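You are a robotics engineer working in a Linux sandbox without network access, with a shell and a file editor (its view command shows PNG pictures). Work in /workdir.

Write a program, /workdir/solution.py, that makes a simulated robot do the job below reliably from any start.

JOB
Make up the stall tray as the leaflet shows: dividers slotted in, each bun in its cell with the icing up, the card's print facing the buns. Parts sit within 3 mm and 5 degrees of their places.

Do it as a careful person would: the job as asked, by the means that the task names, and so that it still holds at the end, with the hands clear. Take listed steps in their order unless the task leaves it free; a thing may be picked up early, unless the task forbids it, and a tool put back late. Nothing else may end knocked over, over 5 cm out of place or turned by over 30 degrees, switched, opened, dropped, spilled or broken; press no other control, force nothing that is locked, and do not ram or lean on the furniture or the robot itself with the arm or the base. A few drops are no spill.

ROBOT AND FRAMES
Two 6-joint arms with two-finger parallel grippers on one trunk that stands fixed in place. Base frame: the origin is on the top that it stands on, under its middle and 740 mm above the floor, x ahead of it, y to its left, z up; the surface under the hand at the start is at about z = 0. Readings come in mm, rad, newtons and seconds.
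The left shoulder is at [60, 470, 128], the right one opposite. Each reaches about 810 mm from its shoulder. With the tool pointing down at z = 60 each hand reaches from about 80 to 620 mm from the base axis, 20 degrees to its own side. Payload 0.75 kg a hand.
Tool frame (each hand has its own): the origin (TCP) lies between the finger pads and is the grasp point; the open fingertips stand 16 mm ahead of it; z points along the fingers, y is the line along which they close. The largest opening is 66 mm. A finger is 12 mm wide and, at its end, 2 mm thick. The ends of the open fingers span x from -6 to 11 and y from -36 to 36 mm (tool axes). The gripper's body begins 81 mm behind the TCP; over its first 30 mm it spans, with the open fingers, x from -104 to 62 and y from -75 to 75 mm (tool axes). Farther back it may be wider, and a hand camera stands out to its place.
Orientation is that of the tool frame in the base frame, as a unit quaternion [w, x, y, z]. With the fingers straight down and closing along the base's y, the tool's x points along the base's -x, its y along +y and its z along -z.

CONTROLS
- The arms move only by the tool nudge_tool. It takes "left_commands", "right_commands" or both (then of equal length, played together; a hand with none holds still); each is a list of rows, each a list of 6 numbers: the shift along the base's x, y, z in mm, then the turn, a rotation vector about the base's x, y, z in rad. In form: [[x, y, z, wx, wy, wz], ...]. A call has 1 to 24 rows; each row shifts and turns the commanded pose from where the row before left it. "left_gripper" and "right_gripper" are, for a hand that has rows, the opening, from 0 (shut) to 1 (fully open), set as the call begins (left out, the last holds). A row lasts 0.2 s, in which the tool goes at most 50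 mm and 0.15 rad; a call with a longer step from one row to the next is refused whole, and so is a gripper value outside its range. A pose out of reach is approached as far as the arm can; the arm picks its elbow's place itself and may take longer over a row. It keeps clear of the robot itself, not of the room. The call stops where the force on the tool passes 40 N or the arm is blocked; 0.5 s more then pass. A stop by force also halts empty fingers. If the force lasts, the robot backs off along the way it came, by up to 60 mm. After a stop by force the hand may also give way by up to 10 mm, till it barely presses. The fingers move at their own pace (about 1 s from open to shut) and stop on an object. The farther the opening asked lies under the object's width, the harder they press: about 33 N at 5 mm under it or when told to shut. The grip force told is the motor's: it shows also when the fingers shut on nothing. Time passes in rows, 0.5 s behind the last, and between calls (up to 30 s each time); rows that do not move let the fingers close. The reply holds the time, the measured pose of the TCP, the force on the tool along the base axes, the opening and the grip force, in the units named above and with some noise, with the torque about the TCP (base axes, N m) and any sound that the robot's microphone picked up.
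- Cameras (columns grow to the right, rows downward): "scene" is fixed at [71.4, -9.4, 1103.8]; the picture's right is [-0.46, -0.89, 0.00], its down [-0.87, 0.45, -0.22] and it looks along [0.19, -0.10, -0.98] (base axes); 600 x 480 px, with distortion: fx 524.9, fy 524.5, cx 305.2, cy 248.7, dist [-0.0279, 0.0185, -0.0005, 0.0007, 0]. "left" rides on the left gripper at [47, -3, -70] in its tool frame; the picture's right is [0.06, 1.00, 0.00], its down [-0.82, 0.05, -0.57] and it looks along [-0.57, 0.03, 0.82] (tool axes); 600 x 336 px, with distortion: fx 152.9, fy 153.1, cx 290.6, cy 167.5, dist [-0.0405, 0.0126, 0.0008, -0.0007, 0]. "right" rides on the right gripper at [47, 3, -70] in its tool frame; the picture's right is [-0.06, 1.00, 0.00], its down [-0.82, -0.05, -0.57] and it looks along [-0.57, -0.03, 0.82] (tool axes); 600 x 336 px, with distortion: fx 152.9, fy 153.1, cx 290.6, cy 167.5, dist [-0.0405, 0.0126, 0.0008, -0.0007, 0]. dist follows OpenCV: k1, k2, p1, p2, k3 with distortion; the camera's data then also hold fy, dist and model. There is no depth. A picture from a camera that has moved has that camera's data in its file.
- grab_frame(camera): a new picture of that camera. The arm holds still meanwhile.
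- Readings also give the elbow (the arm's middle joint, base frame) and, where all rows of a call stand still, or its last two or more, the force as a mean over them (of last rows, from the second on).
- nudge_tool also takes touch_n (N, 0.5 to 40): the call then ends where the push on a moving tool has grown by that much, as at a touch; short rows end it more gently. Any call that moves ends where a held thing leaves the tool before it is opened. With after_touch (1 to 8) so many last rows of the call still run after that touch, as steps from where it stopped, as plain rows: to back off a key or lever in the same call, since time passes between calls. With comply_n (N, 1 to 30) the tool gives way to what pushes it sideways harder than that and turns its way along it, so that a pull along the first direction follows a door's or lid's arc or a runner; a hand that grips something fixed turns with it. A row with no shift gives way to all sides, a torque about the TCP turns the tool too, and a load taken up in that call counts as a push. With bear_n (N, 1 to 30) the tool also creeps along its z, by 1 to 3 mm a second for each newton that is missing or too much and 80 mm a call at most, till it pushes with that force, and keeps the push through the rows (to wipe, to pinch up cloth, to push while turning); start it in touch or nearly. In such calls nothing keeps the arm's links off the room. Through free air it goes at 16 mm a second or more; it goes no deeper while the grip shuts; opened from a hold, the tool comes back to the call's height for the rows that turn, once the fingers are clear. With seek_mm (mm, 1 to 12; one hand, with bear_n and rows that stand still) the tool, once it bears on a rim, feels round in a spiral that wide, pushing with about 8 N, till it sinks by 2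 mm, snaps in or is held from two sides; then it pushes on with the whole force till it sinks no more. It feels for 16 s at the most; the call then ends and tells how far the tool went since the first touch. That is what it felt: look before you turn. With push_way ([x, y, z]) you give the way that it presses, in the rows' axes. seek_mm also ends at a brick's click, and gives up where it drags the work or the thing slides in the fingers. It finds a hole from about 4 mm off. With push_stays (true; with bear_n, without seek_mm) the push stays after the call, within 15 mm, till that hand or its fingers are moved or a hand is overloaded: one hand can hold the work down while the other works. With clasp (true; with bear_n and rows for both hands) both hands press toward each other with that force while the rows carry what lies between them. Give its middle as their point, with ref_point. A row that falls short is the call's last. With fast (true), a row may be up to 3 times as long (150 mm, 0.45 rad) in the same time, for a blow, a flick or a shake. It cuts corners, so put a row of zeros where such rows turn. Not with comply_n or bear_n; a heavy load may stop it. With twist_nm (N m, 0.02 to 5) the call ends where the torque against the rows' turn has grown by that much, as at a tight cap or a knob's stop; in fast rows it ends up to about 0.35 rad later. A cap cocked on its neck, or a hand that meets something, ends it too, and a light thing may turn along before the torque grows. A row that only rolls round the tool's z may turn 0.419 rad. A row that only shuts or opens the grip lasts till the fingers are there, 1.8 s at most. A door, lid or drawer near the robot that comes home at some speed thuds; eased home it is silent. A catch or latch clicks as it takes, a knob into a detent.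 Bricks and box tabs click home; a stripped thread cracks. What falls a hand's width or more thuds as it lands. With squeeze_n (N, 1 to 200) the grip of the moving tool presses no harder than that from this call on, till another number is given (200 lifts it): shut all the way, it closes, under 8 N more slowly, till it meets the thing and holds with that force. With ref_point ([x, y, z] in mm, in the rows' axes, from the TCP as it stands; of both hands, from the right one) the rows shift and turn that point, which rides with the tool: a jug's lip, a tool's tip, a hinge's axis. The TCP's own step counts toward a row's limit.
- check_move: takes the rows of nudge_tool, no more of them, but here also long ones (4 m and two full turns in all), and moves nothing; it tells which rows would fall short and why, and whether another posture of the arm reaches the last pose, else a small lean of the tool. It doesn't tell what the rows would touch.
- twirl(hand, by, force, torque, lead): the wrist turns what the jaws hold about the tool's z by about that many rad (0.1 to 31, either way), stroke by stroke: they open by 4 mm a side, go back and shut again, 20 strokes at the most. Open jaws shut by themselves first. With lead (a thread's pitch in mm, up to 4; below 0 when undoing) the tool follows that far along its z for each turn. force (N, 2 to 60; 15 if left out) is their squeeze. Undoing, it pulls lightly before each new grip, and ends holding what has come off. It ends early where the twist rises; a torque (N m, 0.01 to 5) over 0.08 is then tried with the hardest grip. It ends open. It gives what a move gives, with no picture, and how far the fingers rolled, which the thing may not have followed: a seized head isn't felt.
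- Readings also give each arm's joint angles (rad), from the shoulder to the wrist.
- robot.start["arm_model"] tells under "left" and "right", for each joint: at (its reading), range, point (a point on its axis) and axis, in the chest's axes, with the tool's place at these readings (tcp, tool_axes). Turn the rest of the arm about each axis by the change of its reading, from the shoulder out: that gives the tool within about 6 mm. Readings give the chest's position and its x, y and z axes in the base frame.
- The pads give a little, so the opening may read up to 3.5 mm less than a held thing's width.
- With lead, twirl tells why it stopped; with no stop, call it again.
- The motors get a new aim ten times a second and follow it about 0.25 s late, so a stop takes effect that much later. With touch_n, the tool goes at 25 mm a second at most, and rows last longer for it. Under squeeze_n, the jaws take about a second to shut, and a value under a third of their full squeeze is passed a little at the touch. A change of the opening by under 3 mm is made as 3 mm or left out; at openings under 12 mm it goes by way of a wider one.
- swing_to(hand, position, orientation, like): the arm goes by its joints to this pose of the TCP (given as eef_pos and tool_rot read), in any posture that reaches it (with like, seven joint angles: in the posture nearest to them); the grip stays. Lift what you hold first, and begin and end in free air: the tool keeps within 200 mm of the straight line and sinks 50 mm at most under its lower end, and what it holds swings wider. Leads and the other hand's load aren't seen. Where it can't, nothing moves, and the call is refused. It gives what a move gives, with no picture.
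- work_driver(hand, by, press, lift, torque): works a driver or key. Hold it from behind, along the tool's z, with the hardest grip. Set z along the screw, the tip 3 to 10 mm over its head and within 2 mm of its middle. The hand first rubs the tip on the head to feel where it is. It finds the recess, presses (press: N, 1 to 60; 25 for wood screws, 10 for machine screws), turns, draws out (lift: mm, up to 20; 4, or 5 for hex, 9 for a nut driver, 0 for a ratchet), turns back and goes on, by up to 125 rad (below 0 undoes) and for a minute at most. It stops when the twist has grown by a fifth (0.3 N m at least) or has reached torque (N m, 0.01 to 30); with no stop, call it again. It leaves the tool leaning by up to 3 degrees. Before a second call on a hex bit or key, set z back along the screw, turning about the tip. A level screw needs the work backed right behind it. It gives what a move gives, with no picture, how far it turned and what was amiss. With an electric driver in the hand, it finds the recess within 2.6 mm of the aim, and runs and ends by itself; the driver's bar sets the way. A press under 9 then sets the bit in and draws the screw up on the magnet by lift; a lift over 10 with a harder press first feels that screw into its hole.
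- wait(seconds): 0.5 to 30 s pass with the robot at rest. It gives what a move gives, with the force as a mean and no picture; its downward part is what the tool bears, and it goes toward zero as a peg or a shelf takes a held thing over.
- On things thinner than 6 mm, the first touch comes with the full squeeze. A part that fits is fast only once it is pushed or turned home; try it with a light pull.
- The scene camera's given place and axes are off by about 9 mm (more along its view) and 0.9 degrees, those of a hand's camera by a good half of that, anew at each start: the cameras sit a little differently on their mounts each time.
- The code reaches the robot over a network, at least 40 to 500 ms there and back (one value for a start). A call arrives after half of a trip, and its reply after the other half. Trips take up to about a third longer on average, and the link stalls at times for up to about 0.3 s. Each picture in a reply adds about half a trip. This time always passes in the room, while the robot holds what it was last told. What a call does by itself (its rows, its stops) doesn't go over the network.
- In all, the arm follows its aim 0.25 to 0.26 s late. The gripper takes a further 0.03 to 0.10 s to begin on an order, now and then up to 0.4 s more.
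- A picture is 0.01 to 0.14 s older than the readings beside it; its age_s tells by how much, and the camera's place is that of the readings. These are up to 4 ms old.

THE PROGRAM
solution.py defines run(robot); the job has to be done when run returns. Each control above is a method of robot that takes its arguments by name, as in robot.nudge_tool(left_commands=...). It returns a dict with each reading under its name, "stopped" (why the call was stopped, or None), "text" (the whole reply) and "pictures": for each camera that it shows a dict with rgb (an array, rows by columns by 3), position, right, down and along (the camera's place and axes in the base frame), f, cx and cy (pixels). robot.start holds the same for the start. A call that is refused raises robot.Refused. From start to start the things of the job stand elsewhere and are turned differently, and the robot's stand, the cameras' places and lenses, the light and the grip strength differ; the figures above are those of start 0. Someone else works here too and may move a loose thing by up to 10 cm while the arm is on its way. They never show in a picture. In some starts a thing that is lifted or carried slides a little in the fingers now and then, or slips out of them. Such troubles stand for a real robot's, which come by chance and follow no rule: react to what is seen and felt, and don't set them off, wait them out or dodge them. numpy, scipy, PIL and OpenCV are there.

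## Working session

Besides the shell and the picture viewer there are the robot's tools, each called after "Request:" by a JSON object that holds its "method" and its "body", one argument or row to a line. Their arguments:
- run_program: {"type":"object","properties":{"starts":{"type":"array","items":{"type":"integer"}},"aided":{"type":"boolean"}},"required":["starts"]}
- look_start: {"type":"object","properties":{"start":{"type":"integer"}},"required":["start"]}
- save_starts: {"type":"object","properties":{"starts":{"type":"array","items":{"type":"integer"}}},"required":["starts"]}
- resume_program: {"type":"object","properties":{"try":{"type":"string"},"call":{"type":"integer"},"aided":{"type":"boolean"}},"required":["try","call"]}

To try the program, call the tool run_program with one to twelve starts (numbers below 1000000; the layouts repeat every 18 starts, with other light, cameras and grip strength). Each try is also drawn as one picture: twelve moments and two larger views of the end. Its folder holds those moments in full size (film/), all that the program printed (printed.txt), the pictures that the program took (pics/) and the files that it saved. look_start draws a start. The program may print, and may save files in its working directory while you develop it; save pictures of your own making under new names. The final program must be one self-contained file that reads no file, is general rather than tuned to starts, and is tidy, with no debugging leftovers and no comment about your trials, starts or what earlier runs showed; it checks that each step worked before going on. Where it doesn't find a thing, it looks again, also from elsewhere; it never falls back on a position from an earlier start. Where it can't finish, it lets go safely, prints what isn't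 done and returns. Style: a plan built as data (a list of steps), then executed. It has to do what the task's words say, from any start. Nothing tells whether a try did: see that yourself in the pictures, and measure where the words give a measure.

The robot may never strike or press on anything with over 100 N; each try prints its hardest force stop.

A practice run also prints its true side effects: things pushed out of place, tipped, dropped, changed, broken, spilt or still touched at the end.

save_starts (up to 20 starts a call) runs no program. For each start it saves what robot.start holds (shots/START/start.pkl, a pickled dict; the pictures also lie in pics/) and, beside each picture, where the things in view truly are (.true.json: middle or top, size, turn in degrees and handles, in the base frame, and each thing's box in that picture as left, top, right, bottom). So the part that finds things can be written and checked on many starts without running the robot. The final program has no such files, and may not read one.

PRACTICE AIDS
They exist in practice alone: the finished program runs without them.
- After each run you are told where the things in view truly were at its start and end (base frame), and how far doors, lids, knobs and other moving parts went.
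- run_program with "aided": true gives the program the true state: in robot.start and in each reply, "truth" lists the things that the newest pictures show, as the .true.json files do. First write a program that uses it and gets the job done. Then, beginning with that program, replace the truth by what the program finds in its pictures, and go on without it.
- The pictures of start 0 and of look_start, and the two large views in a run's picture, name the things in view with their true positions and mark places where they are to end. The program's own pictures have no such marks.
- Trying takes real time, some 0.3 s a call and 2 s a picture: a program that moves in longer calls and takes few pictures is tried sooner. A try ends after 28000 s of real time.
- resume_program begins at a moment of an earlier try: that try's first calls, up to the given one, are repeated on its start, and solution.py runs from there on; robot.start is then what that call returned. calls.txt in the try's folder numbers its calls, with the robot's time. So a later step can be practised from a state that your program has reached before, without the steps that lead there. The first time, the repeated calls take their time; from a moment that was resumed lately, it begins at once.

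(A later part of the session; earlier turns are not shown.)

```bash
cd /workdir && cat src/f_motion.py src/h_buns.py
```

```text
# ---------------------------------------------------------------- getting about

BRISK, STEADY, GENTLE = 40.0, 14.0, 5.0
MARGIN, HEADROOM = 20.0, 60.0
# Spots that a hand looks at in search of things: x, and y toward the hand's own side.
LOOKOUTS = ((340, 170), (260, 0), (400, 330), (380, -50), (300, 520), (120, 240), (560, 330), (480, 520))


def within(q, spare=0.0):
    return bool(np.all((q > LOWEST + spare) & (q < HIGHEST - spare)))


class Mover(Bench):
    """Moves the hands about the bench, in true poses. With variety, it also chooses ways that are not the best."""

    def __init__(self, robot):
        super().__init__(robot)
        self.variety, self.dice = 0.0, np.random.default_rng(0)

    def other(self, arm):
        return next(other for other in self.arms.values() if other is not arm)

    def strain(self, arm, T, opening, but=(), above=45.0):
        """How awkward it is to bring the tool down to T: infinite where it is out of reach or there is no room."""
        postures = [self.belief.joints(arm, raised(T, height)) for height in (0, above)]
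        if not all(within(q, 0.04) for q in postures):
            return np.inf
        room, q = self.room(arm, postures, opening, (), but).min(), postures[1]
        if room < 0:
            return np.inf
        awkward = 4 * max(0.9 - q[2], 0) + 4 * max(q[2] - 2.6, 0) + abs(q[3]) + 0.05 * abs(q[5])
        awkward += 6 * any(np.abs(q - balked).max() < 0.5 for balked in arm.balked)
        return max(6 - room, 0) / 4 + awkward + self.variety * self.dice.random()

    def route(self, arm, goal, opening, margin):
        """The corners of a way with a margin all along, out of a web of postures above and nearer the shoulder."""
        start, load, other = arm.q, self.load(arm), self.other(arm)

        def room(postures):
            return np.minimum(self.room(arm, postures, opening, load, wary=True),
                              self.apart(arm, postures, opening, other, other.q, other.opening, load))

        def distance(a, b):
            return np.linalg.norm((a - b) * [400, 400, 400, 150, 200, 150], axis=-1)

        def clear(postures):
            need = np.min([slack + 0.2 * distance(postures, q) for q, slack in zip((start, goal), ends)], 0)
            return room(postures) > np.minimum(need, margin) - 2

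        def passable(a, b):
            return clear(np.linspace(a, b, int(distance(a, b) / 25) + 3)[1:-1]).all()

        ends, nodes = room([start, goal]), []
        if passable(start, goal):
            return np.array([start, goal])
        for swing, roll in np.ndindex(3, 3):
            T = arm.forward(start + (goal - start) * np.r_[[swing] * 5, roll] / 2)
            outward = unit((T[:3, 3] - arm.shoulder) * [1, 1, 0])
            nodes += [arm.inverse(moved(T, lift * EZ - pull * outward))
                      for lift in (0, 25, 55, 100, 180) for pull in (0, 70, 160)]
        nodes = np.array([q for q in nodes if within(q)] + [start])
        nodes = np.vstack([start, goal, nodes[clear(nodes)]])
        cost, passed = distance(nodes[:, None], nodes[None]) + 30, set()
        cost[0, 1] = cost[1, 0] = 0
        for _ in range(250):
            before = csgraph.dijkstra(cost, indices=1, return_predecessors=True)[1]
            if before[0] < 0:
                break
            way = [0]
            while way[-1] != 1:
                way.append(before[way[-1]])
            for a, b in zip(way[:-1], way[1:]):
                if (a, b) not in passed and not passable(nodes[a], nodes[b]):
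                    cost[a, b] = cost[b, a] = 0
                    break
                passed.add((a, b))
            else:
                return nodes[way]
        if margin < 4:
            raise Trouble(f"the {arm.side} arm finds no free way")
        return self.route(arm, goal, opening, margin / 2)

    def travel(self, arm, T, opening=None):
        """Takes the tool to T round all that is known to stand about; an empty hand goes to the opening meanwhile."""
        goal = self.belief.joints(arm, T)
        if not within(goal):
            raise Trouble(f"the {arm.side} arm does not reach there")
        options = {} if opening is None else {arm.side + "_gripper": opening / FULL_OPENING}
        arm.reach(paced(arm, self.route(arm, goal, max(arm.opening, opening or 0), MARGIN), BRISK), **options)

    def line(self, arm, T, speed):
        """Joint rows that take the tool straight to T."""
        here = self.frame(arm.side)
        step = gap(T, here)
        shares = np.linspace(0, 1, int(np.linalg.norm(step[:3]) / 20) + 2)[1:]
        corners = np.array([arm.q, *(self.belief.joints(arm, moved(here, share * step)) for share in shares)])
        if not within(corners[-1], -0.06):
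            raise Trouble(f"the {arm.side} arm does not reach there")
        return paced(arm, corners, speed)

    def glide(self, arm, T, speed=STEADY):
        arm.reach(self.line(arm, T, speed))

    def settle(self, arm, T, point, slack):
        """Glides to T again and again till a point of the tool is within the slack, sideways and in height."""
        for _ in range(6):
            off = apply(self.frame(arm.side), point) - apply(T, point)
            if np.hypot(*off[:2]) < slack[0] and abs(off[2]) < slack[1]:
                break
            self.glide(arm, T, GENTLE)

    def rise(self, arm, height, speed=STEADY):
        self.glide(arm, raised(self.frame(arm.side), height), speed)

    def aloft(self, arm, T):
        """The tool pose T, raised till hand and load pass over the buns, or as far as the arm reaches."""
        lowest = apply(T, np.vstack([finger_points(arm.opening), *self.load(arm)]))[:, 2].min()
        poses = (raised(T, height) for height in np.arange(HEADROOM - lowest, 0, -10))
        return next((high for high in poses if within(self.belief.joints(arm, high), 0.03)), T)

    def carry(self, arm, T):
        """Takes the load straight up and then across, to high above the tool pose T."""
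        self.glide(arm, self.aloft(arm, self.frame(arm.side)))
        self.travel(arm, self.aloft(arm, T))

    def aside(self, arm):
        """The pose in which an arm waits at its own side: folded and high, or level and low with a load."""
        spot, load = arm.shoulder * [1, 1, 0] + 190 * EX, self.load(arm)
        for height in range(90, 290, 20) if load else ():
            T = tool_pose(spot + (70, 0, height), 0)
            if self.room(arm, [self.belief.joints(arm, T)], arm.opening, load, wary=True)[0] > MARGIN:
                return T
        return tool_pose(spot + 290 * EZ, 0)

    def parked(self, arm):
        return np.linalg.norm(gap(self.frame(arm.side), self.aside(arm))[:3]) < 60

    def park(self, arm):
        if not self.parked(arm):
            self.travel(arm, self.aside(arm))

    def withdraw(self):
        """From wherever the arms are: up, in toward the shoulders and round to the sides."""
        for arm in self.arms.values():
            arm.take_charge()
            here, parked = arm.forward(arm.q), arm.inverse(self.aside(arm))
            up = arm.inverse(raised(here, np.clip(290 - here[2, 3], 0, 70)))
            corners = [arm.q, up if within(up, -0.15) else arm.q, np.r_[arm.q[0], parked[1:5], arm.q[5]], parked]
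            arm.reach(paced(arm, np.array(corners), BRISK))

    def overlook(self, arm, x, y, height=230.0):
        """A picture from an empty hand that stands high and back from a spot on the table and looks at it."""
        way = np.array([x, y, 0]) - arm.shoulder * [1, 1, 0]
        span = np.linalg.norm(way)
        for reach in np.arange(np.clip(span - 110, 190, 480), 180, -40):
            lean = np.clip(np.arctan2(span - reach + 50, height + 70) - 15 * DEG, -10 * DEG, 35 * DEG)
            T = tool_pose(arm.shoulder * [1, 1, 0] + reach * unit(way) + height * EZ, np.arctan2(way[1], way[0]), lean)
            q = self.belief.joints(arm, T)
            if within(q) and self.room(arm, [q], FULL_OPENING)[0] > MARGIN:
                self.travel(arm, T, FULL_OPENING)
                break
        return self.look(arm.side)

    def find_fixtures(self, view):
        """Sights the tray and the stand, searching for each that is not at its place; gives those that were seen."""
        return {name for name in ("tray", "stand")
                if name in self.found and self.sight(view, name) is not None or self.search(view, name)}

    def get_bearings(self):
        """Finds the tray, the stand and the leaflets, and learns how cameras and arms are off."""
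        self.withdraw()
        views = [self.look("scene")]
        self.find_fixtures(views[0])
        self.find_leaflets(views[0])
        for arm in self.arms.values():
            side, fingers_found = np.sign(arm.shoulder[1]), False
            for x, y in LOOKOUTS[:4]:
                view = self.overlook(arm, x, side * y)
                fingers_found = fingers_found or self.find_fingers(view)
                if fingers_found:
                    views.append(view)
                    if ("stand" if side > 0 else "tray") in self.find_fixtures(view):
                        break
            if not fingers_found:
                raise Trouble(f"the {arm.side} camera does not show its fingers")
            self.park(arm)
        if len(self.found) < 2:
            raise Trouble("the tray or the stand was not found")
        self.leaflets.clear()
        for view in views:
            self.find_leaflets(view)
        for view in views:
            self.find_print(view)
            self.find_buns(view)
            self.chart(view)


# ---------------------------------------------------------------- buns

BUN_SQUEEZE, BUN_OPENING = 4.0, 64.0
BUN_HOLD = np.array([3.0, 0.0, 7.0])
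BUN_GRIPS = [(2 * abs(lean), tool_pose((0, 0, 0), 0, lean) @ pose(-BUN_HOLD))
             for lean in np.array([0, 10, 20, 30, 40, -10, -20]) * DEG]
HOVER = 58.0


class BunHandler(PlateSetter):
    """Takes the buns from the table to their cells."""

    def best_turn(self, arm, G, spot, part):
        """The least strain of a grip on a bun whose middle is at the spot, and the bun's turn that goes with it."""
        turns = [flat(*spot, yaw_of(self.frame("tray")) + turn) for turn in np.arange(0, 360, 15) * DEG]
        return min(((self.strain(arm, T @ G, BUN_OPENING - 2, [part], HOVER), T) for T in turns), key=first)

    def best_carry(self, arm, part, start, goal):
        """The cost, the hand, the grip and the bun's poses at both ends, to carry it between two spots."""
        best = (np.inf, arm, None, None, None)
        for cost, G in BUN_GRIPS:
            if cost + 1 < best[0]:
                setting, there = self.best_turn(arm, G, goal, part)
                taking, here = self.best_turn(arm, G, start, part) if setting < np.inf else (0, None)
                best = min(best, (cost + taking + setting, arm, G, here, there), key=first)
        return best

    def free_spots(self, part, near):
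        """Spots on the bare table with room for the bun, those first that lie best for all the points near."""
        spots = np.array(list(itertools.product(range(110, 480, 15), range(-400, 401, 15), [Dome.HALF_HEIGHT])))
        room = np.minimum(self.clearance(spots, [part, *self.arms], floor=False), self.leeway(spots))
        far = np.linalg.norm(spots[:, None] - near, axis=-1).max(1)
        order, chosen = np.argsort(far - 3 * np.minimum(room, 70)), []
        for spot in spots[order[room[order] > 42]]:
            if len(chosen) < 8 and all(np.linalg.norm(spot - other) > 50 for other in chosen):
                chosen.append(spot)
        return chosen

    def grip_spot(self, part):
        """Where the fingers go round a bun: at its middle, or at the middle of the cell that it lies in."""
        middle, cells = self.where(part)[:3, 3], apply(self.frame("tray"), CELLS)
        return next((spot for spot in cells if part.on == "tray" and np.linalg.norm(spot - middle) < 9), middle)

    def plan_bun(self, part, goal):
        """The next carry: to the cell, or else to a spot from which the other hand gets it there. Tells which."""
        start = self.grip_spot(part)
        options = [(*self.best_carry(arm, part, start, goal), True) for arm in self.arms.values()]
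        for spot in self.free_spots(part, [arm.shoulder for arm in self.arms.values()]):
            if min(map(first, options)) < 7:
                break
            for arm in self.arms.values():
                cost, *carry = self.best_carry(arm, part, start, spot)
                if cost < np.inf:
                    options.append((cost + 2 + self.best_carry(self.other(arm), part, spot, goal)[0], *carry, False))
        cost, *plan = min(options, key=first)
        if cost == np.inf:
            raise Trouble(f"no grip takes the {part.name} to its cell")
        return plan

    def spot_bun(self, view, part, near, doubt):
        """The pose of a bun that is close to the pose near, or None where the picture does not show it there.

        Buns differ in size, so the outline tells the distance only roughly."""
        eye, doubt = self.belief.eye(view), spread(*doubt)
        shape = part.shape.squeezed(self.arms[part.on].opening) if part.on in self.arms else part.shape
        others = self.others(view, [part]) if part.on == "table" else None
        fit = best_fit(view, shape, inv(eye) @ near, spread(2, 2, 1, 0.001, 0.001, 0.001), others, good=0.55)
        if fit.score < (0.3 if others else 0.4) or fit.count < 25 or not shape.iced(view, fit.T):
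            return None
        miss, ray = untwist(inv(near) @ eye @ fit.T)[:3], inv(fit.T)[:3, 3]
        return near @ pose(doubt @ np.linalg.solve(doubt + 0.1 * np.eye(3) + np.outer(ray, ray) * 0.02 ** 2, miss))

    def track_bun(self, view, part):
        """Brings the pose of a bun in the fingers up to date; it may have slid down between them."""
        before = self.where(part)
        T = self.spot_bun(view, part, before, (1.5, 0.5, 1))
        if T is None or np.linalg.norm(gap(T, before)[:3]) > 2.5:
            T = self.spot_bun(view, part, raised(before, -8 * (T is None)), (3, 0.5, 6))
        if T is None or not shut_on(self.arms[part.on], part.shape, inv(part.at)):
            raise Trouble(f"the {part.name} is not seen in the fingers")
        part.at = inv(self.frame(part.on)) @ T

    def find_bun(self, view, part, turn):
        """Brings the place of a bun on the table or in the tray up to date, and gives its pose with that turn."""
        carrier = self.see(view, "tray") if part.on == "tray" else np.eye(4)
        near, perched = pose(apply(carrier, part.at[:3, 3]), turn), part.at[2, 3] > FLOOR + Dome.HALF_HEIGHT + 2
        T = self.spot_bun(view, part, near, (4, 4, 4 if perched else 0.3 if part.on == "tray" else 1))
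        if T is None:
            self.lose(part)
            raise Trouble(f"the {part.name} is not where it was")
        part.at = inv(carrier) @ T
        return T

    def find_dropped_bun(self, view, part):
        """Looks for a lost bun near where it was last known: in an empty cell, or perched on the tray or stand."""
        base, spots = part.shape.skin[part.shape.skin[:, 2] < -17], list(apply(self.frame("tray"), CELLS))
        for height in (25, 35, 45):
            for spot in TopView(view, self.belief.eye(view), height + 9).buns(part.shape):
                under = self.ground(apply(spot, base), [part])
                if abs(Dome.HALF_HEIGHT + (under.max() + under.mean()) / 2 - height) < 5.5:
                    spots.append(raised(spot, height)[:3, 3])
        known = [self.where(other)[:3, 3] for other in self.on("tray") if isinstance(other.shape, Dome)]
        options = []
        for number, spot in enumerate(spots):
            far = np.linalg.norm((spot - part.at[:3, 3])[:2])
            free = far < 120 and all(np.linalg.norm(spot - other) > 40 for other in known)
            T = self.spot_bun(view, part, pose(spot), (3, 3, 1)) if free else None
            if T is not None and np.linalg.norm(T[:3, 3] - spot) < 10:
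                options.append((far + 40 * (number >= len(CELLS)), pose(spot) if number < len(CELLS) else T))
        if options:
            T = min(options, key=first)[1]
            part.on = "tray" if TRAY.distance(apply(inv(self.frame("tray")), [T[:3, 3]]))[0] < 30 else "table"
            part.at = inv(self.frame(part.on)) @ T

    def take_bun(self, arm, part, G, aim):
        self.park(self.other(arm))
        self.travel(arm, raised(aim @ G, HOVER), FULL_OPENING if part.on == "table" else BUN_OPENING)
        for height in (32, 0):
            view, before = self.look(arm.side), aim
            if height:
                self.find_buns(view)
            T = self.find_bun(view, part, aim[:3, :3])
            aim = moved(T, self.grip_spot(part) - self.where(part)[:3, 3])
            room = self.room(arm, [self.belief.joints(arm, aim @ G)], BUN_OPENING - 4, (), [part])[0]
            if np.linalg.norm(gap(aim, before)[:2]) > 25 or room < -3:
                raise Trouble(f"the {part.name} or its neighbour has been moved")
            self.glide(arm, raised(aim @ G, height), STEADY if height else GENTLE)
        arm.set_opening(0, squeeze_n=BUN_SQUEEZE)
        if not shut_on(arm, part.shape, G):
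            arm.set_opening(BUN_OPENING)
            raise Trouble(f"the fingers did not shut on the {part.name}")
        at = inv(self.frame(arm.side)) @ T
        part.on, part.at = arm.side, moved(at, -EY * at[1, 3])
        self.rise(arm, 45)
        self.track_bun(self.look(arm.side), part)

    def release_bun(self, arm, part, carrier, at):
        arm.set_opening(BUN_OPENING)
        part.on, part.at = carrier, at
        self.rise(arm, 38, GENTLE)

    def set_down(self, arm, part, T):
        """Sets the bun on the table at T; where it does not show in the fingers, it is let go a little higher."""
        self.travel(arm, raised(T, 45) @ inv(part.at))
        try:
            self.track_bun(self.look(arm.side), part)
        except Trouble:
            part.at = inv(self.frame(arm.side)) @ raised(self.where(part), -8)
        self.glide(arm, T @ inv(part.at), GENTLE)
        self.release_bun(arm, part, "table", T)

    def put_aside(self, arm, part):
        """Sets the bun that the hand holds on a free spot of the table."""
        options = [self.best_turn(arm, inv(part.at), spot, part)
                   for spot in self.free_spots(part, [self.where(part)[:3, 3], arm.shoulder])]
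        strain, T = min(options, key=first, default=(np.inf, None))
        if strain == np.inf:
            raise Trouble(f"there is no room on the table for the {part.name}")
        self.set_down(arm, part, T)

    def set_in_cell(self, arm, part, place):
        """Lowers the bun into the middle of its cell by sight and lets go."""
        self.travel(arm, raised(self.frame("tray") @ place, HOVER) @ inv(part.at))
        for height, slack in ((12, (3, 4)), (1.5, (0.8, 1.5)), (1.5, (0.8, 1.5))):
            view = self.look(arm.side)
            self.track_bun(view, part)
            self.settle(arm, raised(self.see(view, "tray") @ place, height) @ inv(part.at), part.at[:3, 3], slack)
        self.release_bun(arm, part, "tray", place)
        self.find_bun(self.look(arm.side), part, self.where(part)[:3, :3])

    def check_bun(self, part, place):
        """Looks straight down at a bun in the tray; tells whether it is in the middle of its cell."""
        arm, G, here, _, _ = self.plan_bun(part, (self.frame("tray") @ place)[:3, 3])
        self.park(self.other(arm))
        self.travel(arm, raised(here @ G, HOVER), BUN_OPENING)
        self.rise(arm, 38 - HOVER)
        self.find_bun(self.look(arm.side), part, here[:3, :3])
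        return np.linalg.norm(gap(part.at, place)[:3]) < 2.3

    def fill(self, part, place):
        """The whole step for a bun. It is set in anew while it is off the middle of its cell."""
        if part.on in self.arms:
            self.put_aside(self.arms[part.on], part)
        elif part.on == "tray" and self.check_bun(part, place):
            return
        for slack in (1.5, 1.6, 1.8, 2.0, 2.3, 2.6):
            arm, G, here, there, direct = self.plan_bun(part, (self.frame("tray") @ place)[:3, 3])
            turn = rot(EZ * (yaw_of(there) - yaw_of(self.frame("tray"))))
            self.take_bun(arm, part, G, here)
            if not direct:
                self.set_down(arm, part, there)
                continue
            self.set_in_cell(arm, part, pose(place[:3, 3], turn))
            if np.linalg.norm(gap(part.at, place)[:2]) < slack:
                return
        raise Trouble(f"the {part.name} does not get to the middle of its cell")
```

```bash
cd /workdir && sed -n 1,240p src/g_plates.py
```

```text
# ---------------------------------------------------------------- holding dividers and card

# How deep the fingertips go over the top edge, and where along the plate they may hold it, each with the least lean
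# (degrees) at which the camera then sees enough of an end or a notch to set the plate in.
HOLDS = {LONG: (16, {-40: -30, 40: -30, -95: 90, 95: 90}), SHORT: (16, {-30: 10, -60: -30, 30: 90, 60: 90}),
         CARD: (22, {-14: -30, -29: 90, 14: 90, 29: 90})}
# A divider over a level frame on the ground: upright, and fallen to either side.
LIES = [np.eye(4), *(pose((0, side * 11, 2.5), rot(EX * side * np.pi / 2)) for side in (1, -1))]
# How far a plate slides (along, up) and turns in the fingers.
CARRIED, JOLTED, SLIPPED, SWUNG, KNOCKED = np.array([[3.0, 1.2, 0.7], [1.5, 2, 3], [2.5, 7, 4], [1.5, 3, 25],
                                                     [6, 5, 12]]) * [1, 1, DEG]
STOOD = np.array([2.0, 1.2, 0.7 * DEG])
PINCH_DOUBT = spread(0.01, 0.5, 0.01, 0.5 * DEG, 0.01 * DEG, 0.6 * DEG)
STAND_DOUBT = spread(1.5, 1, 0.3, 0.3 * DEG, 0.1 * DEG, 0.6 * DEG)
GROUND_DOUBT = spread(2, 1.5, 1.5, 1.2 * DEG, 0.5 * DEG, 0.8 * DEG)
AIR_DOUBT = spread(2, 5, 2, 1.5 * DEG, 1 * DEG, 2 * DEG)
SEAT_DOUBT = spread(1, 0.4, 3, 0.5 * DEG, 2 * DEG, 0.3 * DEG)


def span(shape, G):
    """The width of a shape between the fingers in a grip G, which is the pose of the tool in the shape's frame."""
    return np.ptp(shape.bounds[:, np.abs(G[:3, 1]).argmax()])


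def wide(shape, G):
    """The opening at which the fingers come down over a plate."""
    return span(shape, G) + (19 if by_faces(G) else 14)


def shut_on(arm, shape, G):
    width = span(shape, G)
    return max(0.3 * width, 0.8 * width - 4) < arm.opening < width + 2.5


def by_faces(G):
    return abs(G[1, 1]) > 0.7


def alike(one, other):
    """Whether two grips face the same way along a plate, so that the fingers can slide from one to the other."""
    return one[1, 1] * other[1, 1] > 0


def backed(G, height):
    """A grip drawn back from the plate, square to its length."""
    return moved(G, -height * unit(G[:3, 2] * [0, 1, 1]))


def descent(shape, T, G):
    """Tool poses that let a plate in the grip G down to T, on an arc about its far corner."""
    tool = raised(T @ G, HOLDS[shape][0] - 8 if by_faces(G) else 3)
    spoke = apply(tool, PAD) - apply(T, -np.sign(G[0, 3]) * shape.bounds[1] * EX)
    hinge, low = unit(np.cross(spoke, EZ)), np.arcsin(unit(spoke)[2])
    return [moved(tool, rot(hinge * turn) @ spoke - spoke) for turn in np.linspace(min(np.pi / 2 - low, 0.85), 0, 8)]


def face_grips(shape):
    """Grips over the top edge, each with what it costs to take the plate so and to set it in so."""
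    depth, offsets = HOLDS[shape]
    for offset, way, lean in itertools.product(offsets, (1, -1), (0, 10, -10, 20, -20, 30, -30, 40)):
        G = tool_pose((way * offset, 0, shape.bounds[1, 2] - depth), np.arccos(way), lean * DEG) @ pose(-TIP)
        off_middle, awkward = abs(offset) / shape.bounds[1, 0], (lean / (15 if shape is CARD else 20)) ** 2
        yield G, off_middle + abs(lean) / 30, off_middle + awkward if lean >= offsets[offset] else np.inf


def edge_grips(shape):
    """Grips on both long edges of a fallen divider, each with its cost."""
    for lie, offset, way, lean in itertools.product(LIES[1:], HOLDS[shape][1], (1, -1), (0, 15, -15, 30)):
        G = tool_pose((way * offset, 0, 0.8 + abs(lean) / 10), np.arccos(way), lean * DEG) @ pose(-TIP)
        yield inv(lie) @ G, abs(offset) / shape.bounds[1, 0] + abs(lean) / 20


class PlateFinder(Mover):
    """Sees dividers and the card: where they stand, in the fingers, and wherever they may have fallen."""

    def spot_plate(self, view, part, near, doubt):
        """How well the picture shows the plate close to the pose near (0 to 1), and its pose."""
        eye, others = self.belief.eye(view), self.others(view, [part])
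        guess, shifts = inv(eye) @ near, np.linspace(-2.2, 2.2, 7) if part.on in self.arms else [0]
        shape = part.shape if part.shape is CARD else part.shape.lit(near[2, :3])
        fit = max((Fit(view, shape, guess, doubt, others, NEAR, guess @ pose(shift * doubt[1, 1] ** 0.5 * EY))
                   for shift in shifts), key=lambda fit: fit.score)
        if fit.score < 0.45 and part.on not in self.arms:
            fit = best_fit(view, shape, guess, doubt, others)
        return fit.score * (fit.count > 25), eye @ fit.T

    def trace(self, view):
        """The light wood in a picture that no known part accounts for."""
        eye, bodies = self.belief.eye(view), self.bodies(self.arms)
        for shape, T in [(LEAFLET, T) for T in self.leaflets] + bodies[len(self.found):]:
            view.hide(apply(inv(eye) @ T, box_points(shape.bounds.T, 30)), 1)
        trace = Trace(view, eye, bodies[:len(self.found)])
        self.mask(view)
        return trace

    def look_across(self, view, shape, T, side):
        """A close picture of a divider at T from one side, with the camera that took the view."""
        def cost(tool):
            shown = view.shows(apply(inv(tool @ arm.mount) @ T, shape.points[::9])).mean()
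            return 12 * (1 - shown) + self.strain(arm, tool, FULL_OPENING, above=0) if shown > 0.5 else np.inf

        arm, level = self.arms[view.camera], flat(*apply(T, shape.bounds.mean(0)), yaw_of(T))
        tools = [tool_pose(apply(level, (x, side * 85, 150)), heading * DEG, lean * DEG) @ pose(-arm.mount[:3, 3])
                 for x in (-60, 0, 60) for heading in range(0, 360, 30) for lean in (-20, 0, 20)]
        tool = min(tools, key=cost)
        if cost(tool) < np.inf:
            self.travel(arm, tool, FULL_OPENING)
        close = self.look(arm.side)
        self.sight_both(close)
        return close

    def find_fallen(self, view, part):
        """The pose of a lost divider: found in the picture, then seen from both sides. None if it is not there."""
        shape, middle, trace = part.shape, part.shape.bounds.mean(0), self.trace(view)
        T, shares = follow_traces([trace], shape, part.at[:3, 3] * [1, 1, 0], 350, self.dice)
        if shares[0] < 0.45:
            return None
        views = [self.look_across(view, shape, T, side) for side in (1, -1)]
        T, shares = follow_traces([trace, *map(self.trace, views)], shape, apply(T, middle), 180, self.dice)
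        ways = [[self.spot_plate(close, part, way, 9 * GROUND_DOUBT) for close in views]
                for way in (T, T @ pose(middle, rot(EX * np.pi)) @ pose(-middle)) if way[2, 2] > -0.6]
        score, T = max(max(ways, key=lambda fits: sum(map(first, fits))), key=first)
        return T if np.mean(shares[1:]) > 0.5 and score > 0.35 else None

    def find_dropped_plate(self, view, part):
        """Looks for a lost plate where it was taken from, and for a divider also round about."""
        carrier, at = part.home
        score, T = self.spot_plate(view, part, self.frame(carrier) @ at, STAND_DOUBT)
        if score < 0.6 or np.linalg.norm(gap(T, self.belief.eye(view))[:2]) > 260:
            carrier, T = "table", None if part.shape is CARD else self.find_fallen(view, part)
        if T is not None:
            part.on, part.at = carrier, inv(self.frame(carrier)) @ T

    def find_plate(self, view, part, doubt):
        """Brings the pose of a plate that is to be grasped up to date, and gives it."""
        carrier, before = self.see(view, part.on) if part.on in self.found else self.frame(part.on), self.where(part)
        score, T = self.spot_plate(view, part, carrier @ part.at, GROUND_DOUBT if part.on == "table" else doubt)
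        seen = score > (0.3 if part.on in self.arms else 0.4)
        if seen:
            part.at = inv(carrier) @ T
        elif part.on not in self.arms:
            self.lose(part)
        if not seen or np.linalg.norm(gap(T, before) / [40, 40, 40, 0.4, 0.4, 0.4]) > 1:
            raise Trouble(f"the {part.name} is not where it was")
        return T

    def slide_from(self, view, part, at, guesses, rim):
        """The log odds, the move and the new pose of a plate in the fingers that has slid from the pose at."""
        def square(at):
            return Fit(view, part.shape, inv(arm.mount) @ at, PINCH_DOUBT, None, NEAR[1:]).T

        arm, pad = self.arms[part.on], apply(inv(at), PAD) * [1, 0, 1]
        strip = Strip(view, part.shape, square(at), (self.frame(part.on) @ at)[2] - [0, 0, 0, rim])
        move, odds = strip.slide(pad, guesses)
        return odds, move, arm.mount @ square(at @ pose(pad + (move[0], 0, move[1]), rot(EY * move[2])) @ pose(-pad))

    def gauge(self, view, part):
        """Brings up to date how far along the fingers hold a plate that stands on the table; gives the change."""
        shifts = np.arange(-16, 17, 4)
        slides = [self.slide_from(view, part, part.at @ pose(shift * EX), [(0, STOOD, 0)], -RIM) for shift in shifts]
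        along = max((odds - (shift / 8) ** 2 / 2, shift + move[0]) for shift, (odds, move, _) in zip(shifts, slides))[1]
        part.at = part.gripped_at = part.at @ pose(along * EX)
        return along

    def track(self, view, part, doubt):
        """Brings the pose of a plate in the fingers up to date: as pinched, near its last pose, or rarely far off."""
        guesses = [(0, CARRIED, 0), (part.slid, doubt, 0), (part.slid, SLIPPED, 3), (part.slid, SWUNG, 3),
                   (part.slid, KNOCKED, 6)]
        _, move, at = self.slide_from(view, part, part.gripped_at, guesses, RIM)
        _, up, turn = move
        loose = up < -7 or abs(turn) > 9 * DEG if doubt is JOLTED else up < -4.5 or abs(turn) > 4.5 * DEG
        if loose or not shut_on(self.arms[part.on], part.shape, inv(part.at)):
            raise Trouble(f"the {part.name} has slipped in the fingers")
        part.at = at
        if np.linalg.norm((move - part.slid) / [2.5, 3, 1.5 * DEG]) > 1:
            part.slid = move


class PlateHandler(PlateFinder):
    """Takes plates up, changes the grip on them and passes them from hand to hand."""

    def pinch(self, arm, part, T):
        """Shuts the fingers on the plate, which is at T and comes square between them."""
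        arm.set_opening(0, squeeze_n=200)
        at, middle = inv(self.frame(arm.side)) @ T, part.shape.bounds.mean(0)
        if not shut_on(arm, part.shape, inv(at)):
            arm.set_opening(wide(part.shape, inv(at)))
            raise Trouble(f"the fingers did not shut on the {part.name}")
        across = at[:3, np.abs(at[1, :3]).argmax()]
        at = pose(TIP, rot(np.cross(across, EY * np.sign(across[1])))) @ pose(-TIP) @ at
        if part.on in self.found:
            part.home = part.on, part.at
        part.on, part.slid = arm.side, np.zeros(3)
        part.at = part.gripped_at = moved(at, -EY * apply(at, middle)[1])

    def look_aslant(self, arm, T, across, opening):
        """A picture from beside the tool pose T, on that side of a plate where the hand has more room."""
        def cost(T):
            q, other = self.belief.joints(arm, T), self.other(arm)
            crowded = self.apart(arm, [q], opening, other, other.q, other.opening)[0] < MARGIN
            return min(self.strain(arm, T, opening, above=0), 9) + 9 * crowded

        options = [(cost(moved(T, way * 45 * across)) + 4 * (way == 0), way) for way in (1, -1, 0)]
        self.travel(arm, moved(T, min(options)[1] * 45 * across), opening)
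        return self.look(arm.side)

    def grasp_plate(self, arm, part, G):
        """Brings the open fingers down over the plate by sight and shuts them; on its edges, down to the ground."""
        depth, opening, T = HOLDS[part.shape][0], wide(part.shape, G), self.where(part)
        if part.on in self.arms:
            back = moved(backed(G, depth + 45), 15 * np.sign(G[0, 3]) * EX)
            view = self.look_aslant(arm, T @ back, T[:3, 1], opening)
            self.sight_both(view)
            T = self.find_plate(view, part, AIR_DOUBT)
        self.travel(arm, T @ backed(G, depth + 45), opening)
        for height, speed in ((depth + 10, STEADY), (0 if by_faces(G) else -2.5, GENTLE)):
            T = self.find_plate(self.look(arm.side), part, STAND_DOUBT)
            self.glide(arm, T @ backed(G, height), speed)
        self.pinch(arm, part, T)

    def take_plate(self, arm, part, G):
        self.park(self.other(arm))
        self.grasp_plate(arm, part, G)
        self.rise(arm, 35, GENTLE)

    def standing_place(self, arm, part, grips):
        """A pose for the plate on the bare table, near the hand, where that reaches the grips."""
        def reached(T):
            tools = [raised(T @ G, z) for G in grips for z in (0, 140)]
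            return (all(within(self.belief.joints(arm, tool), 0.1) for tool in tools)
                    and within(self.belief.joints(arm, descent(part.shape, T, grips[0])[0]), 0.05))

        lie = min(LIES, key=lambda lie: (lie @ grips[0])[2, 2])
        places = [flat(x, y, 0, yaw * DEG) for x in range(110, 540, 35) for y in range(-455, 456, 35)
                  for yaw in range(0, 360, 20)]
        reach, here = part.shape.bounds[1, 0] + 10, self.frame(arm.side)
        P = np.vstack([apply(T, np.linspace((-reach, 0, 15), (reach, 0, 15), 11)) for T in places])
        rooms = np.minimum(self.clearance(P, list(self.arms), floor=False), self.leeway(P)).reshape(len(places), -1)
```

```bash
cd /workdir && sed -n 241,470p src/g_plates.py; cat src/i_job.py
```

```text
        options = [(np.linalg.norm(gap(T @ lie @ grips[0], here) * [1, 1, 0, 0, 0, 40]) / 200 - min(room, 50) / 15,
                    T @ lie) for T, room in zip(places, rooms.min(1)) if room > 15]
        options = (option for option in sorted(options, key=first) if reached(option[1]))
        options = [(cost + sum(self.strain(arm, raised(T @ G, 4), wide(part.shape, G), [part]) for G in grips), T)
                   for cost, T in itertools.islice(options, 60)]
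        cost, T = min(options, key=first, default=(np.inf, None))
        if cost == np.inf:
            raise Trouble(f"there is no room on the table for the {part.name}")
        return T

    def loosen(self, arm, part, height):
        """Opens the fingers just so far that the plate settles between them, with its origin at that height."""
        arm.set_opening(span(part.shape, inv(part.gripped_at)) + 5)
        here = self.frame(arm.side) @ part.gripped_at
        part.on, part.at = "table", raised(here, height - here[2, 3])

    def stand_up(self, arm, part, T):
        """Lets the plate down onto the table at T, where it settles between loose fingers, however it has swung."""
        arc = descent(part.shape, T, inv(part.gripped_at))
        self.carry(arm, arc[0])
        self.glide(arm, arc[0])
        arm.follow(paced(arm, np.array([arm.q, *(self.belief.joints(arm, step) for step in arc[1:])]), 1.5 * GENTLE))
        self.loosen(arm, part, T[2, 3])

    def regrip(self, arm, part, G):
        """Changes to the grip G on the table, once more if the plate has moved along meanwhile."""
        self.park(self.other(arm))
        self.stand_up(arm, part, self.standing_place(arm, part, [inv(part.gripped_at), G]))
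        for slack in (4, 5, np.inf):
            self.glide(arm, part.at @ G, GENTLE)
            self.pinch(arm, part, part.at)
            if abs(self.gauge(self.look(arm.side), part)) < slack:
                break
            self.loosen(arm, part, 0)
        self.rise(arm, 35, GENTLE)

    def meeting(self, part, giver, given, taken):
        """A pose of the plate, low over the table, at which both hands have room and reach their grips with ease."""
        taker, options, opening = self.other(giver), [], wide(part.shape, taken)
        hand = np.vstack([HOUSING, *(finger_points(width) for width in (0, 22, 40))])
        if spatial.cKDTree(apply(given, hand)).query(apply(taken, hand), distance_upper_bound=24)[0].min() < 24:
            return None
        _, side, up = -unit(given[:3, 2] * [0, 1, 1]) - unit(taken[:3, 2] * [0, 1, 1])
        for x, y, z, yaw in itertools.product((180, 250, 320), (-70, 0, 70), (60, 110), range(0, 360, 30)):
            T = flat(x, y, z, yaw * DEG) @ pose(R=rot(EX * np.arctan2(side, up)))
            a, b = self.belief.joints(giver, T @ given), self.belief.joints(taker, T @ taken)
            if within(a, 0.15) and within(b, 0.15):
                options.append((abs(a[3]) + abs(b[3]) - min(a[2], b[2], 1.2) + z / 100, T, a, b))
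        for _, T, a, b in sorted(options, key=first)[:25]:
            if (self.room(giver, [a], wide(part.shape, given), [apply(inv(given), part.hull)], [part])[0] > MARGIN
                    and self.room(taker, [b], opening, (), [part])[0] > MARGIN
                    and self.apart(giver, [a], span(part.shape, given), taker, b, opening)[0] > 8):
                return T
        return None

    def passing(self, part, giver, given, then=None):
        """The other hand's grip, facing as the grip then does, and the plate's pose for a hand-over; or None."""
        for taken, _, _ in sorted(face_grips(part.shape), key=lambda grip: grip[1]):
            meeting = self.meeting(part, giver, given, taken) if then is None or alike(taken, then) else None
            if meeting is not None:
                return taken, meeting
        return None

    def hand_over(self, part, G, meeting):
        giver, given = self.arms[part.on], inv(part.at)
        taker = self.other(giver)
        self.park(taker)
        self.carry(giver, meeting @ given)
        self.glide(giver, meeting @ given)
        view = self.look(giver.side)
        if by_faces(given):
            self.track(view, part, CARRIED)
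        self.sight_both(view)
        self.grasp_plate(taker, part, G)
        giver.set_opening(wide(part.shape, given))
        self.glide(giver, self.frame(giver.side) @ pose(-40 * EZ))

    def set_upright(self, part):
        """Takes a fallen divider by its edges and passes it to the other hand, which takes it by its faces."""
        if part.on in self.arms:
            takes = [(0, self.arms[part.on], inv(part.at))]
        else:
            takes = [(cost + max(self.strain(arm, self.where(part) @ G, opening, [part])
                                 for opening in np.linspace(span(part.shape, G), wide(part.shape, G), 3)), arm, G)
                     for arm in self.arms.values() for G, cost in edge_grips(part.shape)]
        for cost, giver, G in sorted(takes, key=first):
            passing = self.passing(part, giver, G) if cost < np.inf else None
            if passing:
                if part.on not in self.arms:
                    self.take_plate(giver, part, G)
                return self.hand_over(part, *passing)
        raise Trouble(f"no grip takes up the fallen {part.name}")


# ---------------------------------------------------------------- slotting them in
# A stance is a plate's pose against its seat: its shift toward the end nearer the fingers, how far that end and the
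# other are aside, and their heights. The near end goes into its slot first, slides to the slot's end, the far end
# follows, and then both sink. Each stage is a list of stances, with the rows to take to each and how it sways there.

DEPTH = RIM - FLOOR
POISED = np.array([-2.2, 0, 0, DEPTH + 4, DEPTH + 18])
STAGES = (
    [((-2.2, 0, 0, DEPTH - 7, DEPTH + 8), 16, (0, 1, 0, 0, 0))],
    [((1.8, 0, 0, DEPTH - 7, DEPTH + 4), 9, (0, 0.7, 0, 0, 0)),
     ((1.8, 0, 0, DEPTH - 9, DEPTH - 6), 16, (0, 0, 1.3, 0, 0))],
    [((0.3, 0, 0, 6, 6), 10, (1, 0, 0, 0, 0)), ((0, 0, 0, -3, -3), 10, (0.7, 0.4, 0.4, 0, 0))],
)
SEAT_OPENING = 14.0


def tool_for(shape, G, stance):
    """The pose of the tool, in a seat's frame, that gives a plate held in the grip G a stance."""
    along, near_y, far_y, near_z, far_z = stance
    way, length = np.sign(G[0, 3]), 2 * shape.bounds[1, 0]
    return twist([way * along, (near_y + far_y) / 2, (near_z + far_z) / 2,
                  0, way * (far_z - near_z) / length, way * (near_y - far_y) / length]) @ G


class PlateSetter(PlateHandler):
    """Slots dividers and the card into the tray."""

    def plan_plate(self, part, seats):
        """The hand and grip to take the plate, those to set it in, the seat, and a hand-over if one is needed."""
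        here, grips, takes, sets = self.where(part), list(face_grips(part.shape)), [], []
        for arm, (G, taking, setting) in itertools.product(self.arms.values(), grips):
            if part.on not in self.arms:
                takes.append((taking + self.strain(arm, here @ G, wide(part.shape, G), [part]), arm, G))
            elif part.on == arm.side and alike(G, part.at):
                takes.append((taking, arm, G))
            for seat in seats if setting < np.inf else ():
                goal = self.frame("tray") @ seat
                if within(self.belief.joints(arm, goal @ tool_for(part.shape, G, POISED))):
                    sets.append((setting + self.strain(arm, goal @ G, SEAT_OPENING, [part]), arm, G, seat))
        plans, tried = [], set()
        for (taking, giver, given), (setting, setter, last, seat) in itertools.product(takes, sets):
            detour = 6 if giver is not setter else 0 if given is last else 3 if alike(given, last) else np.inf
            if taking + detour + setting < np.inf:
                plans.append((taking + detour + setting, giver, given, setter, last, seat))
        for _, giver, given, setter, last, seat in sorted(plans, key=first):
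            key = (giver.side, id(given), alike(given, last))
            passing = None if giver is setter or key in tried else self.passing(part, giver, given, last)
            if giver is setter or passing:
                return giver, given, setter, last, seat, passing
            tried.add(key)
        raise Trouble(f"no grip takes the {part.name} to its place")

    def stance(self, part, goal):
        way = int(np.sign(inv(part.at)[0, 3]))
        ends = np.outer([way, -way], part.shape.bounds[1] * EX)
        near, far = apply(inv(goal) @ self.where(part), ends) - ends
        return np.array([way * (near[0] + far[0]) / 2, near[1], far[1], near[2], far[2]])

    def sway(self, arm, part, goal, stage, size, lead):
        """Leads the plate through a stage, swaying by that size so that it finds its slots."""
        stances = [self.stance(part, goal)]
        for stance, rows, sway in stage:
            t = np.arange(1, rows + 1)
            swing = size * np.sin(0.9 * t) * np.minimum((rows - t) / 3, 1)
            stances += list(stances[-1] + np.outer(np.minimum(1.3 * t / rows, 1), stance + lead - stances[-1])
                            + np.outer(swing, sway))
        poses = [goal @ tool_for(part.shape, inv(part.at), stance) for stance in stances[1:]]
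        arm.follow(np.array([self.belief.joints(arm, T) for T in poses]))
        self.belief.loosen("tray", 2, 0.5 * DEG)

    def lower(self, arm, part, seat):
        """Works the plate into its slots, choosing each stage by what the hand's camera shows."""
        tries, leads = np.zeros(len(STAGES)), np.zeros((len(STAGES), 5))
        for _ in range(14):
            view = self.look(arm.side)
            self.track(view, part, JOLTED if tries.any() else CARRIED)
            goal = self.see(view, "tray") @ seat
            along, aside, _, near, far = self.stance(part, goal)
            both_in = max(near, far) < DEPTH - 3 and abs(aside) < 4.5
            near_in = near < DEPTH - 3.5 and abs(aside) < 2.5 and along > -7
            stage = 2 if both_in else 1 if near_in else 0
            if both_in and (tries[2] == 3 or tries[2] and max(near, far) < 5.5):
                return
            if tries[stage] == 3:
                break
            if stage == 0:
                poised = goal @ tool_for(part.shape, inv(part.at), POISED)
                if near > DEPTH + 9:
                    self.glide(arm, *((raised(poised, 20), STEADY) if near > DEPTH + 40 else (poised, GENTLE)))
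                    continue
                end = apply(part.at, np.sign(inv(part.at)[0, 3]) * part.shape.bounds[1] * EX)
                self.settle(arm, poised, end, (0.9, 3))
            tries[stage] += 1
            self.sway(arm, part, goal, STAGES[stage], 0.2 + 0.7 * tries[stage], leads[stage])
            if stage == 0:
                leads[0, 0] += 0.7 * np.clip(POISED[0] - self.stance(part, goal)[0], -3, 3)
        raise Trouble(f"the {part.name} does not go into its slots")

    def check_plate(self, arm, part, seat):
        """Looks from beside the plate whether it sits in its seat."""
        across = (self.frame("tray") @ seat)[:3, 1]
        view = self.look_aslant(arm, raised(self.frame(arm.side), 25), across, wide(part.shape, np.eye(4)))
        self.lose(part)
        tray = self.see(view, "tray")
        score, T = self.spot_plate(view, part, tray @ seat, SEAT_DOUBT)
        if score < 0.42:
            raise Trouble(f"the {part.name} is not seen in the tray")
        part.on, part.at = "tray", inv(tray) @ T
        ends = np.outer(part.shape.bounds[:, 0], EX)
        if np.any(np.abs(apply(inv(seat) @ part.at, ends) - ends) > (3, 2.5, 5)):
            raise Trouble(f"the {part.name} does not sit in its slots")
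        part.at = seat

    def slot_in(self, part, place):
        """The whole step for a divider or the card."""
        if not (by_faces(part.at) if part.on in self.arms else self.where(part)[2, 2] > 0.75):
            self.set_upright(part)
        seats = [place] if part.shape is CARD else [place, place @ flat(0, 0, 0, np.pi)]
        giver, given, arm, last, seat, passing = self.plan_plate(part, seats)
        sure = part.on == "stand" or part.on in self.arms
        (self.regrip if part.on in self.arms else self.take_plate)(giver, part, given)
        if passing:
            self.hand_over(part, *passing)
        if passing or last is not given or not sure:
            self.regrip(arm, part, last)
        self.carry(arm, self.frame("tray") @ seat @ inv(part.at))
        self.lower(arm, part, seat)
        arm.set_opening(SEAT_OPENING)
        part.on, part.at = part.home = "tray", seat
        self.rise(arm, HOLDS[part.shape][0] + 22)
        self.check_plate(arm, part, seat)


# ---------------------------------------------------------------- the job

# The leaflet's steps in their order: what to do, with which part, and that part's place in the tray's frame.
PLAN = [
    ("slot_in", "long divider", flat(0, 0, FLOOR)),
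    ("slot_in", "short divider", flat(-PITCH, 0, FLOOR, np.pi / 2)),
    ("slot_in", "short divider", flat(0, 0, FLOOR, np.pi / 2)),
    ("slot_in", "short divider", flat(PITCH, 0, FLOOR, np.pi / 2)),
    ("slot_in", "card", flat(0, 83.5, FLOOR)),
    ("fill", "strawberry bun", cell(0, BACK)),
    ("fill", "vanilla bun", cell(1, BACK)),
    ("fill", "pandan bun", cell(2, BACK)),
    ("fill", "chocolate bun", cell(3, BACK)),
    ("fill", "pandan bun", cell(0, FRONT)),
    ("fill", "chocolate bun", cell(1, FRONT)),
    ("fill", "strawberry bun", cell(2, FRONT)),
    ("fill", "vanilla bun", cell(3, FRONT)),
]
ATTEMPTS = 7


class Worker(BunHandler):
    """Works through the plan, and takes stock and tries again where a step did not work."""

    def __init__(self, robot):
        super().__init__(robot)
        self.chosen, self.done = {}, set()

    def choose(self, number):
        """The part for a step: the one it has begun with, else the nearest of its kind that is not spoken for."""
        def distance(part):
            return np.inf if part.on == "lost" else np.linalg.norm(gap(self.where(part), goal)[:2])

        name, goal = PLAN[number][1], self.frame("tray") @ PLAN[number][2]
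        if number not in self.chosen:
            free = [part for part in self.parts if part.name == name and part not in self.chosen.values()]
            self.chosen[number] = min(free, key=distance)
        return self.chosen[number]

    def get_clear(self):
        """Notes what the hands no longer hold, frees the empty ones and raises them all out of the work."""
        for part in self.parts:
            if part.on in self.arms and not shut_on(self.arms[part.on], part.shape, inv(part.at)):
                self.lose(part)
        for arm in sorted(self.arms.values(), key=lambda arm: len(self.on(arm.side))):
            back = self.frame(arm.side) @ pose(-35 * EZ)
            if not self.on(arm.side) and not self.parked(arm):
                arm.set_opening(arm.opening + 10)
                if within(self.belief.joints(arm, back)):
                    self.glide(arm, back, GENTLE)
            self.glide(arm, self.aloft(arm, self.frame(arm.side)), GENTLE)
            self.park(arm)

    def survey(self, near):
        """Pictures of the table from more and more places, those first that are closest to the spot near."""
        yield self.look("scene")
        for arm in sorted(self.arms.values(), key=lambda arm: np.linalg.norm(arm.shoulder[:2] - near)):
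            spots = [near, *np.multiply(LOOKOUTS, (1, np.sign(arm.shoulder[1])))] if not self.on(arm.side) else []
            for spot in sorted(spots, key=lambda spot: np.linalg.norm(spot - near)):
                yield self.overlook(arm, *spot)
            self.park(arm)

    def take_stock(self, part):
        """Looks the table over till the tray and the part, or what that stands on, are seen."""
        self.get_clear()
        seen = {"table", *self.arms}
        for view in self.survey((self.frame("tray") if part.at is None else self.where(part))[:2, 3]):
            seen |= self.find_fixtures(view)
            self.find_buns(view)
            if part.on == "lost" and part.at is not None and view.camera != "scene":
                (self.find_dropped_bun if isinstance(part.shape, Dome) else self.find_dropped_plate)(view, part)
            self.chart(view)
            if {"tray", part.on} <= seen:
                return
        raise Trouble(f"the {part.name if 'tray' in seen else 'tray'} is not found")

    def carry_out(self, number):
        (action, _, place), part = PLAN[number], self.choose(number)
        for attempt in range(ATTEMPTS):
            self.variety = np.clip(attempt - 1, 0, 2)
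            try:
                if attempt or part.on == "lost":
                    self.take_stock(part)
                getattr(self, action)(part, place)
                return self.done.add(number)
            except (Trouble, self.robot.Refused) as trouble:
                print(f"step {number + 1}: {trouble}")
        raise Trouble(f"step {number + 1} did not work")

    def review(self):
        """Looks into the filled tray, and takes the step for each bun that is in doubt as not yet done."""
        middle = self.frame("tray")[:3, 3]
        arm = min(self.arms.values(), key=lambda arm: np.linalg.norm(arm.shoulder - middle))
        self.park(self.other(arm))
        view = self.overlook(arm, *middle[:2], 170)
        tray = self.sight(view, "tray")
        for number, (action, _, place) in enumerate(PLAN):
            if action == "fill":
                T = None if tray is None else self.spot_bun(view, self.chosen[number], tray @ place, (4, 4, 0.3))
                if T is None or np.linalg.norm(gap(T, tray @ place)[:2]) > 2.2:
                    self.done.discard(number)

    def work_through(self):
        for number in range(len(PLAN)):
            if number not in self.done:
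                self.carry_out(number)

    def finish(self):
        """Puts down on the table what the hands still hold, and takes them clear."""
        self.get_clear()
        for arm in self.arms.values():
            for part in self.on(arm.side):
                if isinstance(part.shape, Dome):
                    self.put_aside(arm, part)
                else:
                    self.stand_up(arm, part, self.standing_place(arm, part, [inv(part.gripped_at)]))
                self.get_clear()


def run(robot):
    worker = Worker(robot)
    try:
        worker.get_bearings()
        worker.work_through()
        worker.review()
        worker.work_through()
    except (Trouble, robot.Refused) as trouble:
        print("stopped:", trouble)
    try:
        worker.finish()
    except (Trouble, robot.Refused) as trouble:
        print("stopped:", trouble)
    left = [f"{name} (step {number + 1})" for number, (_, name, _) in enumerate(PLAN) if number not in worker.done]
    print("not done: " + ", ".join(left) if left else "the tray is made up")
```

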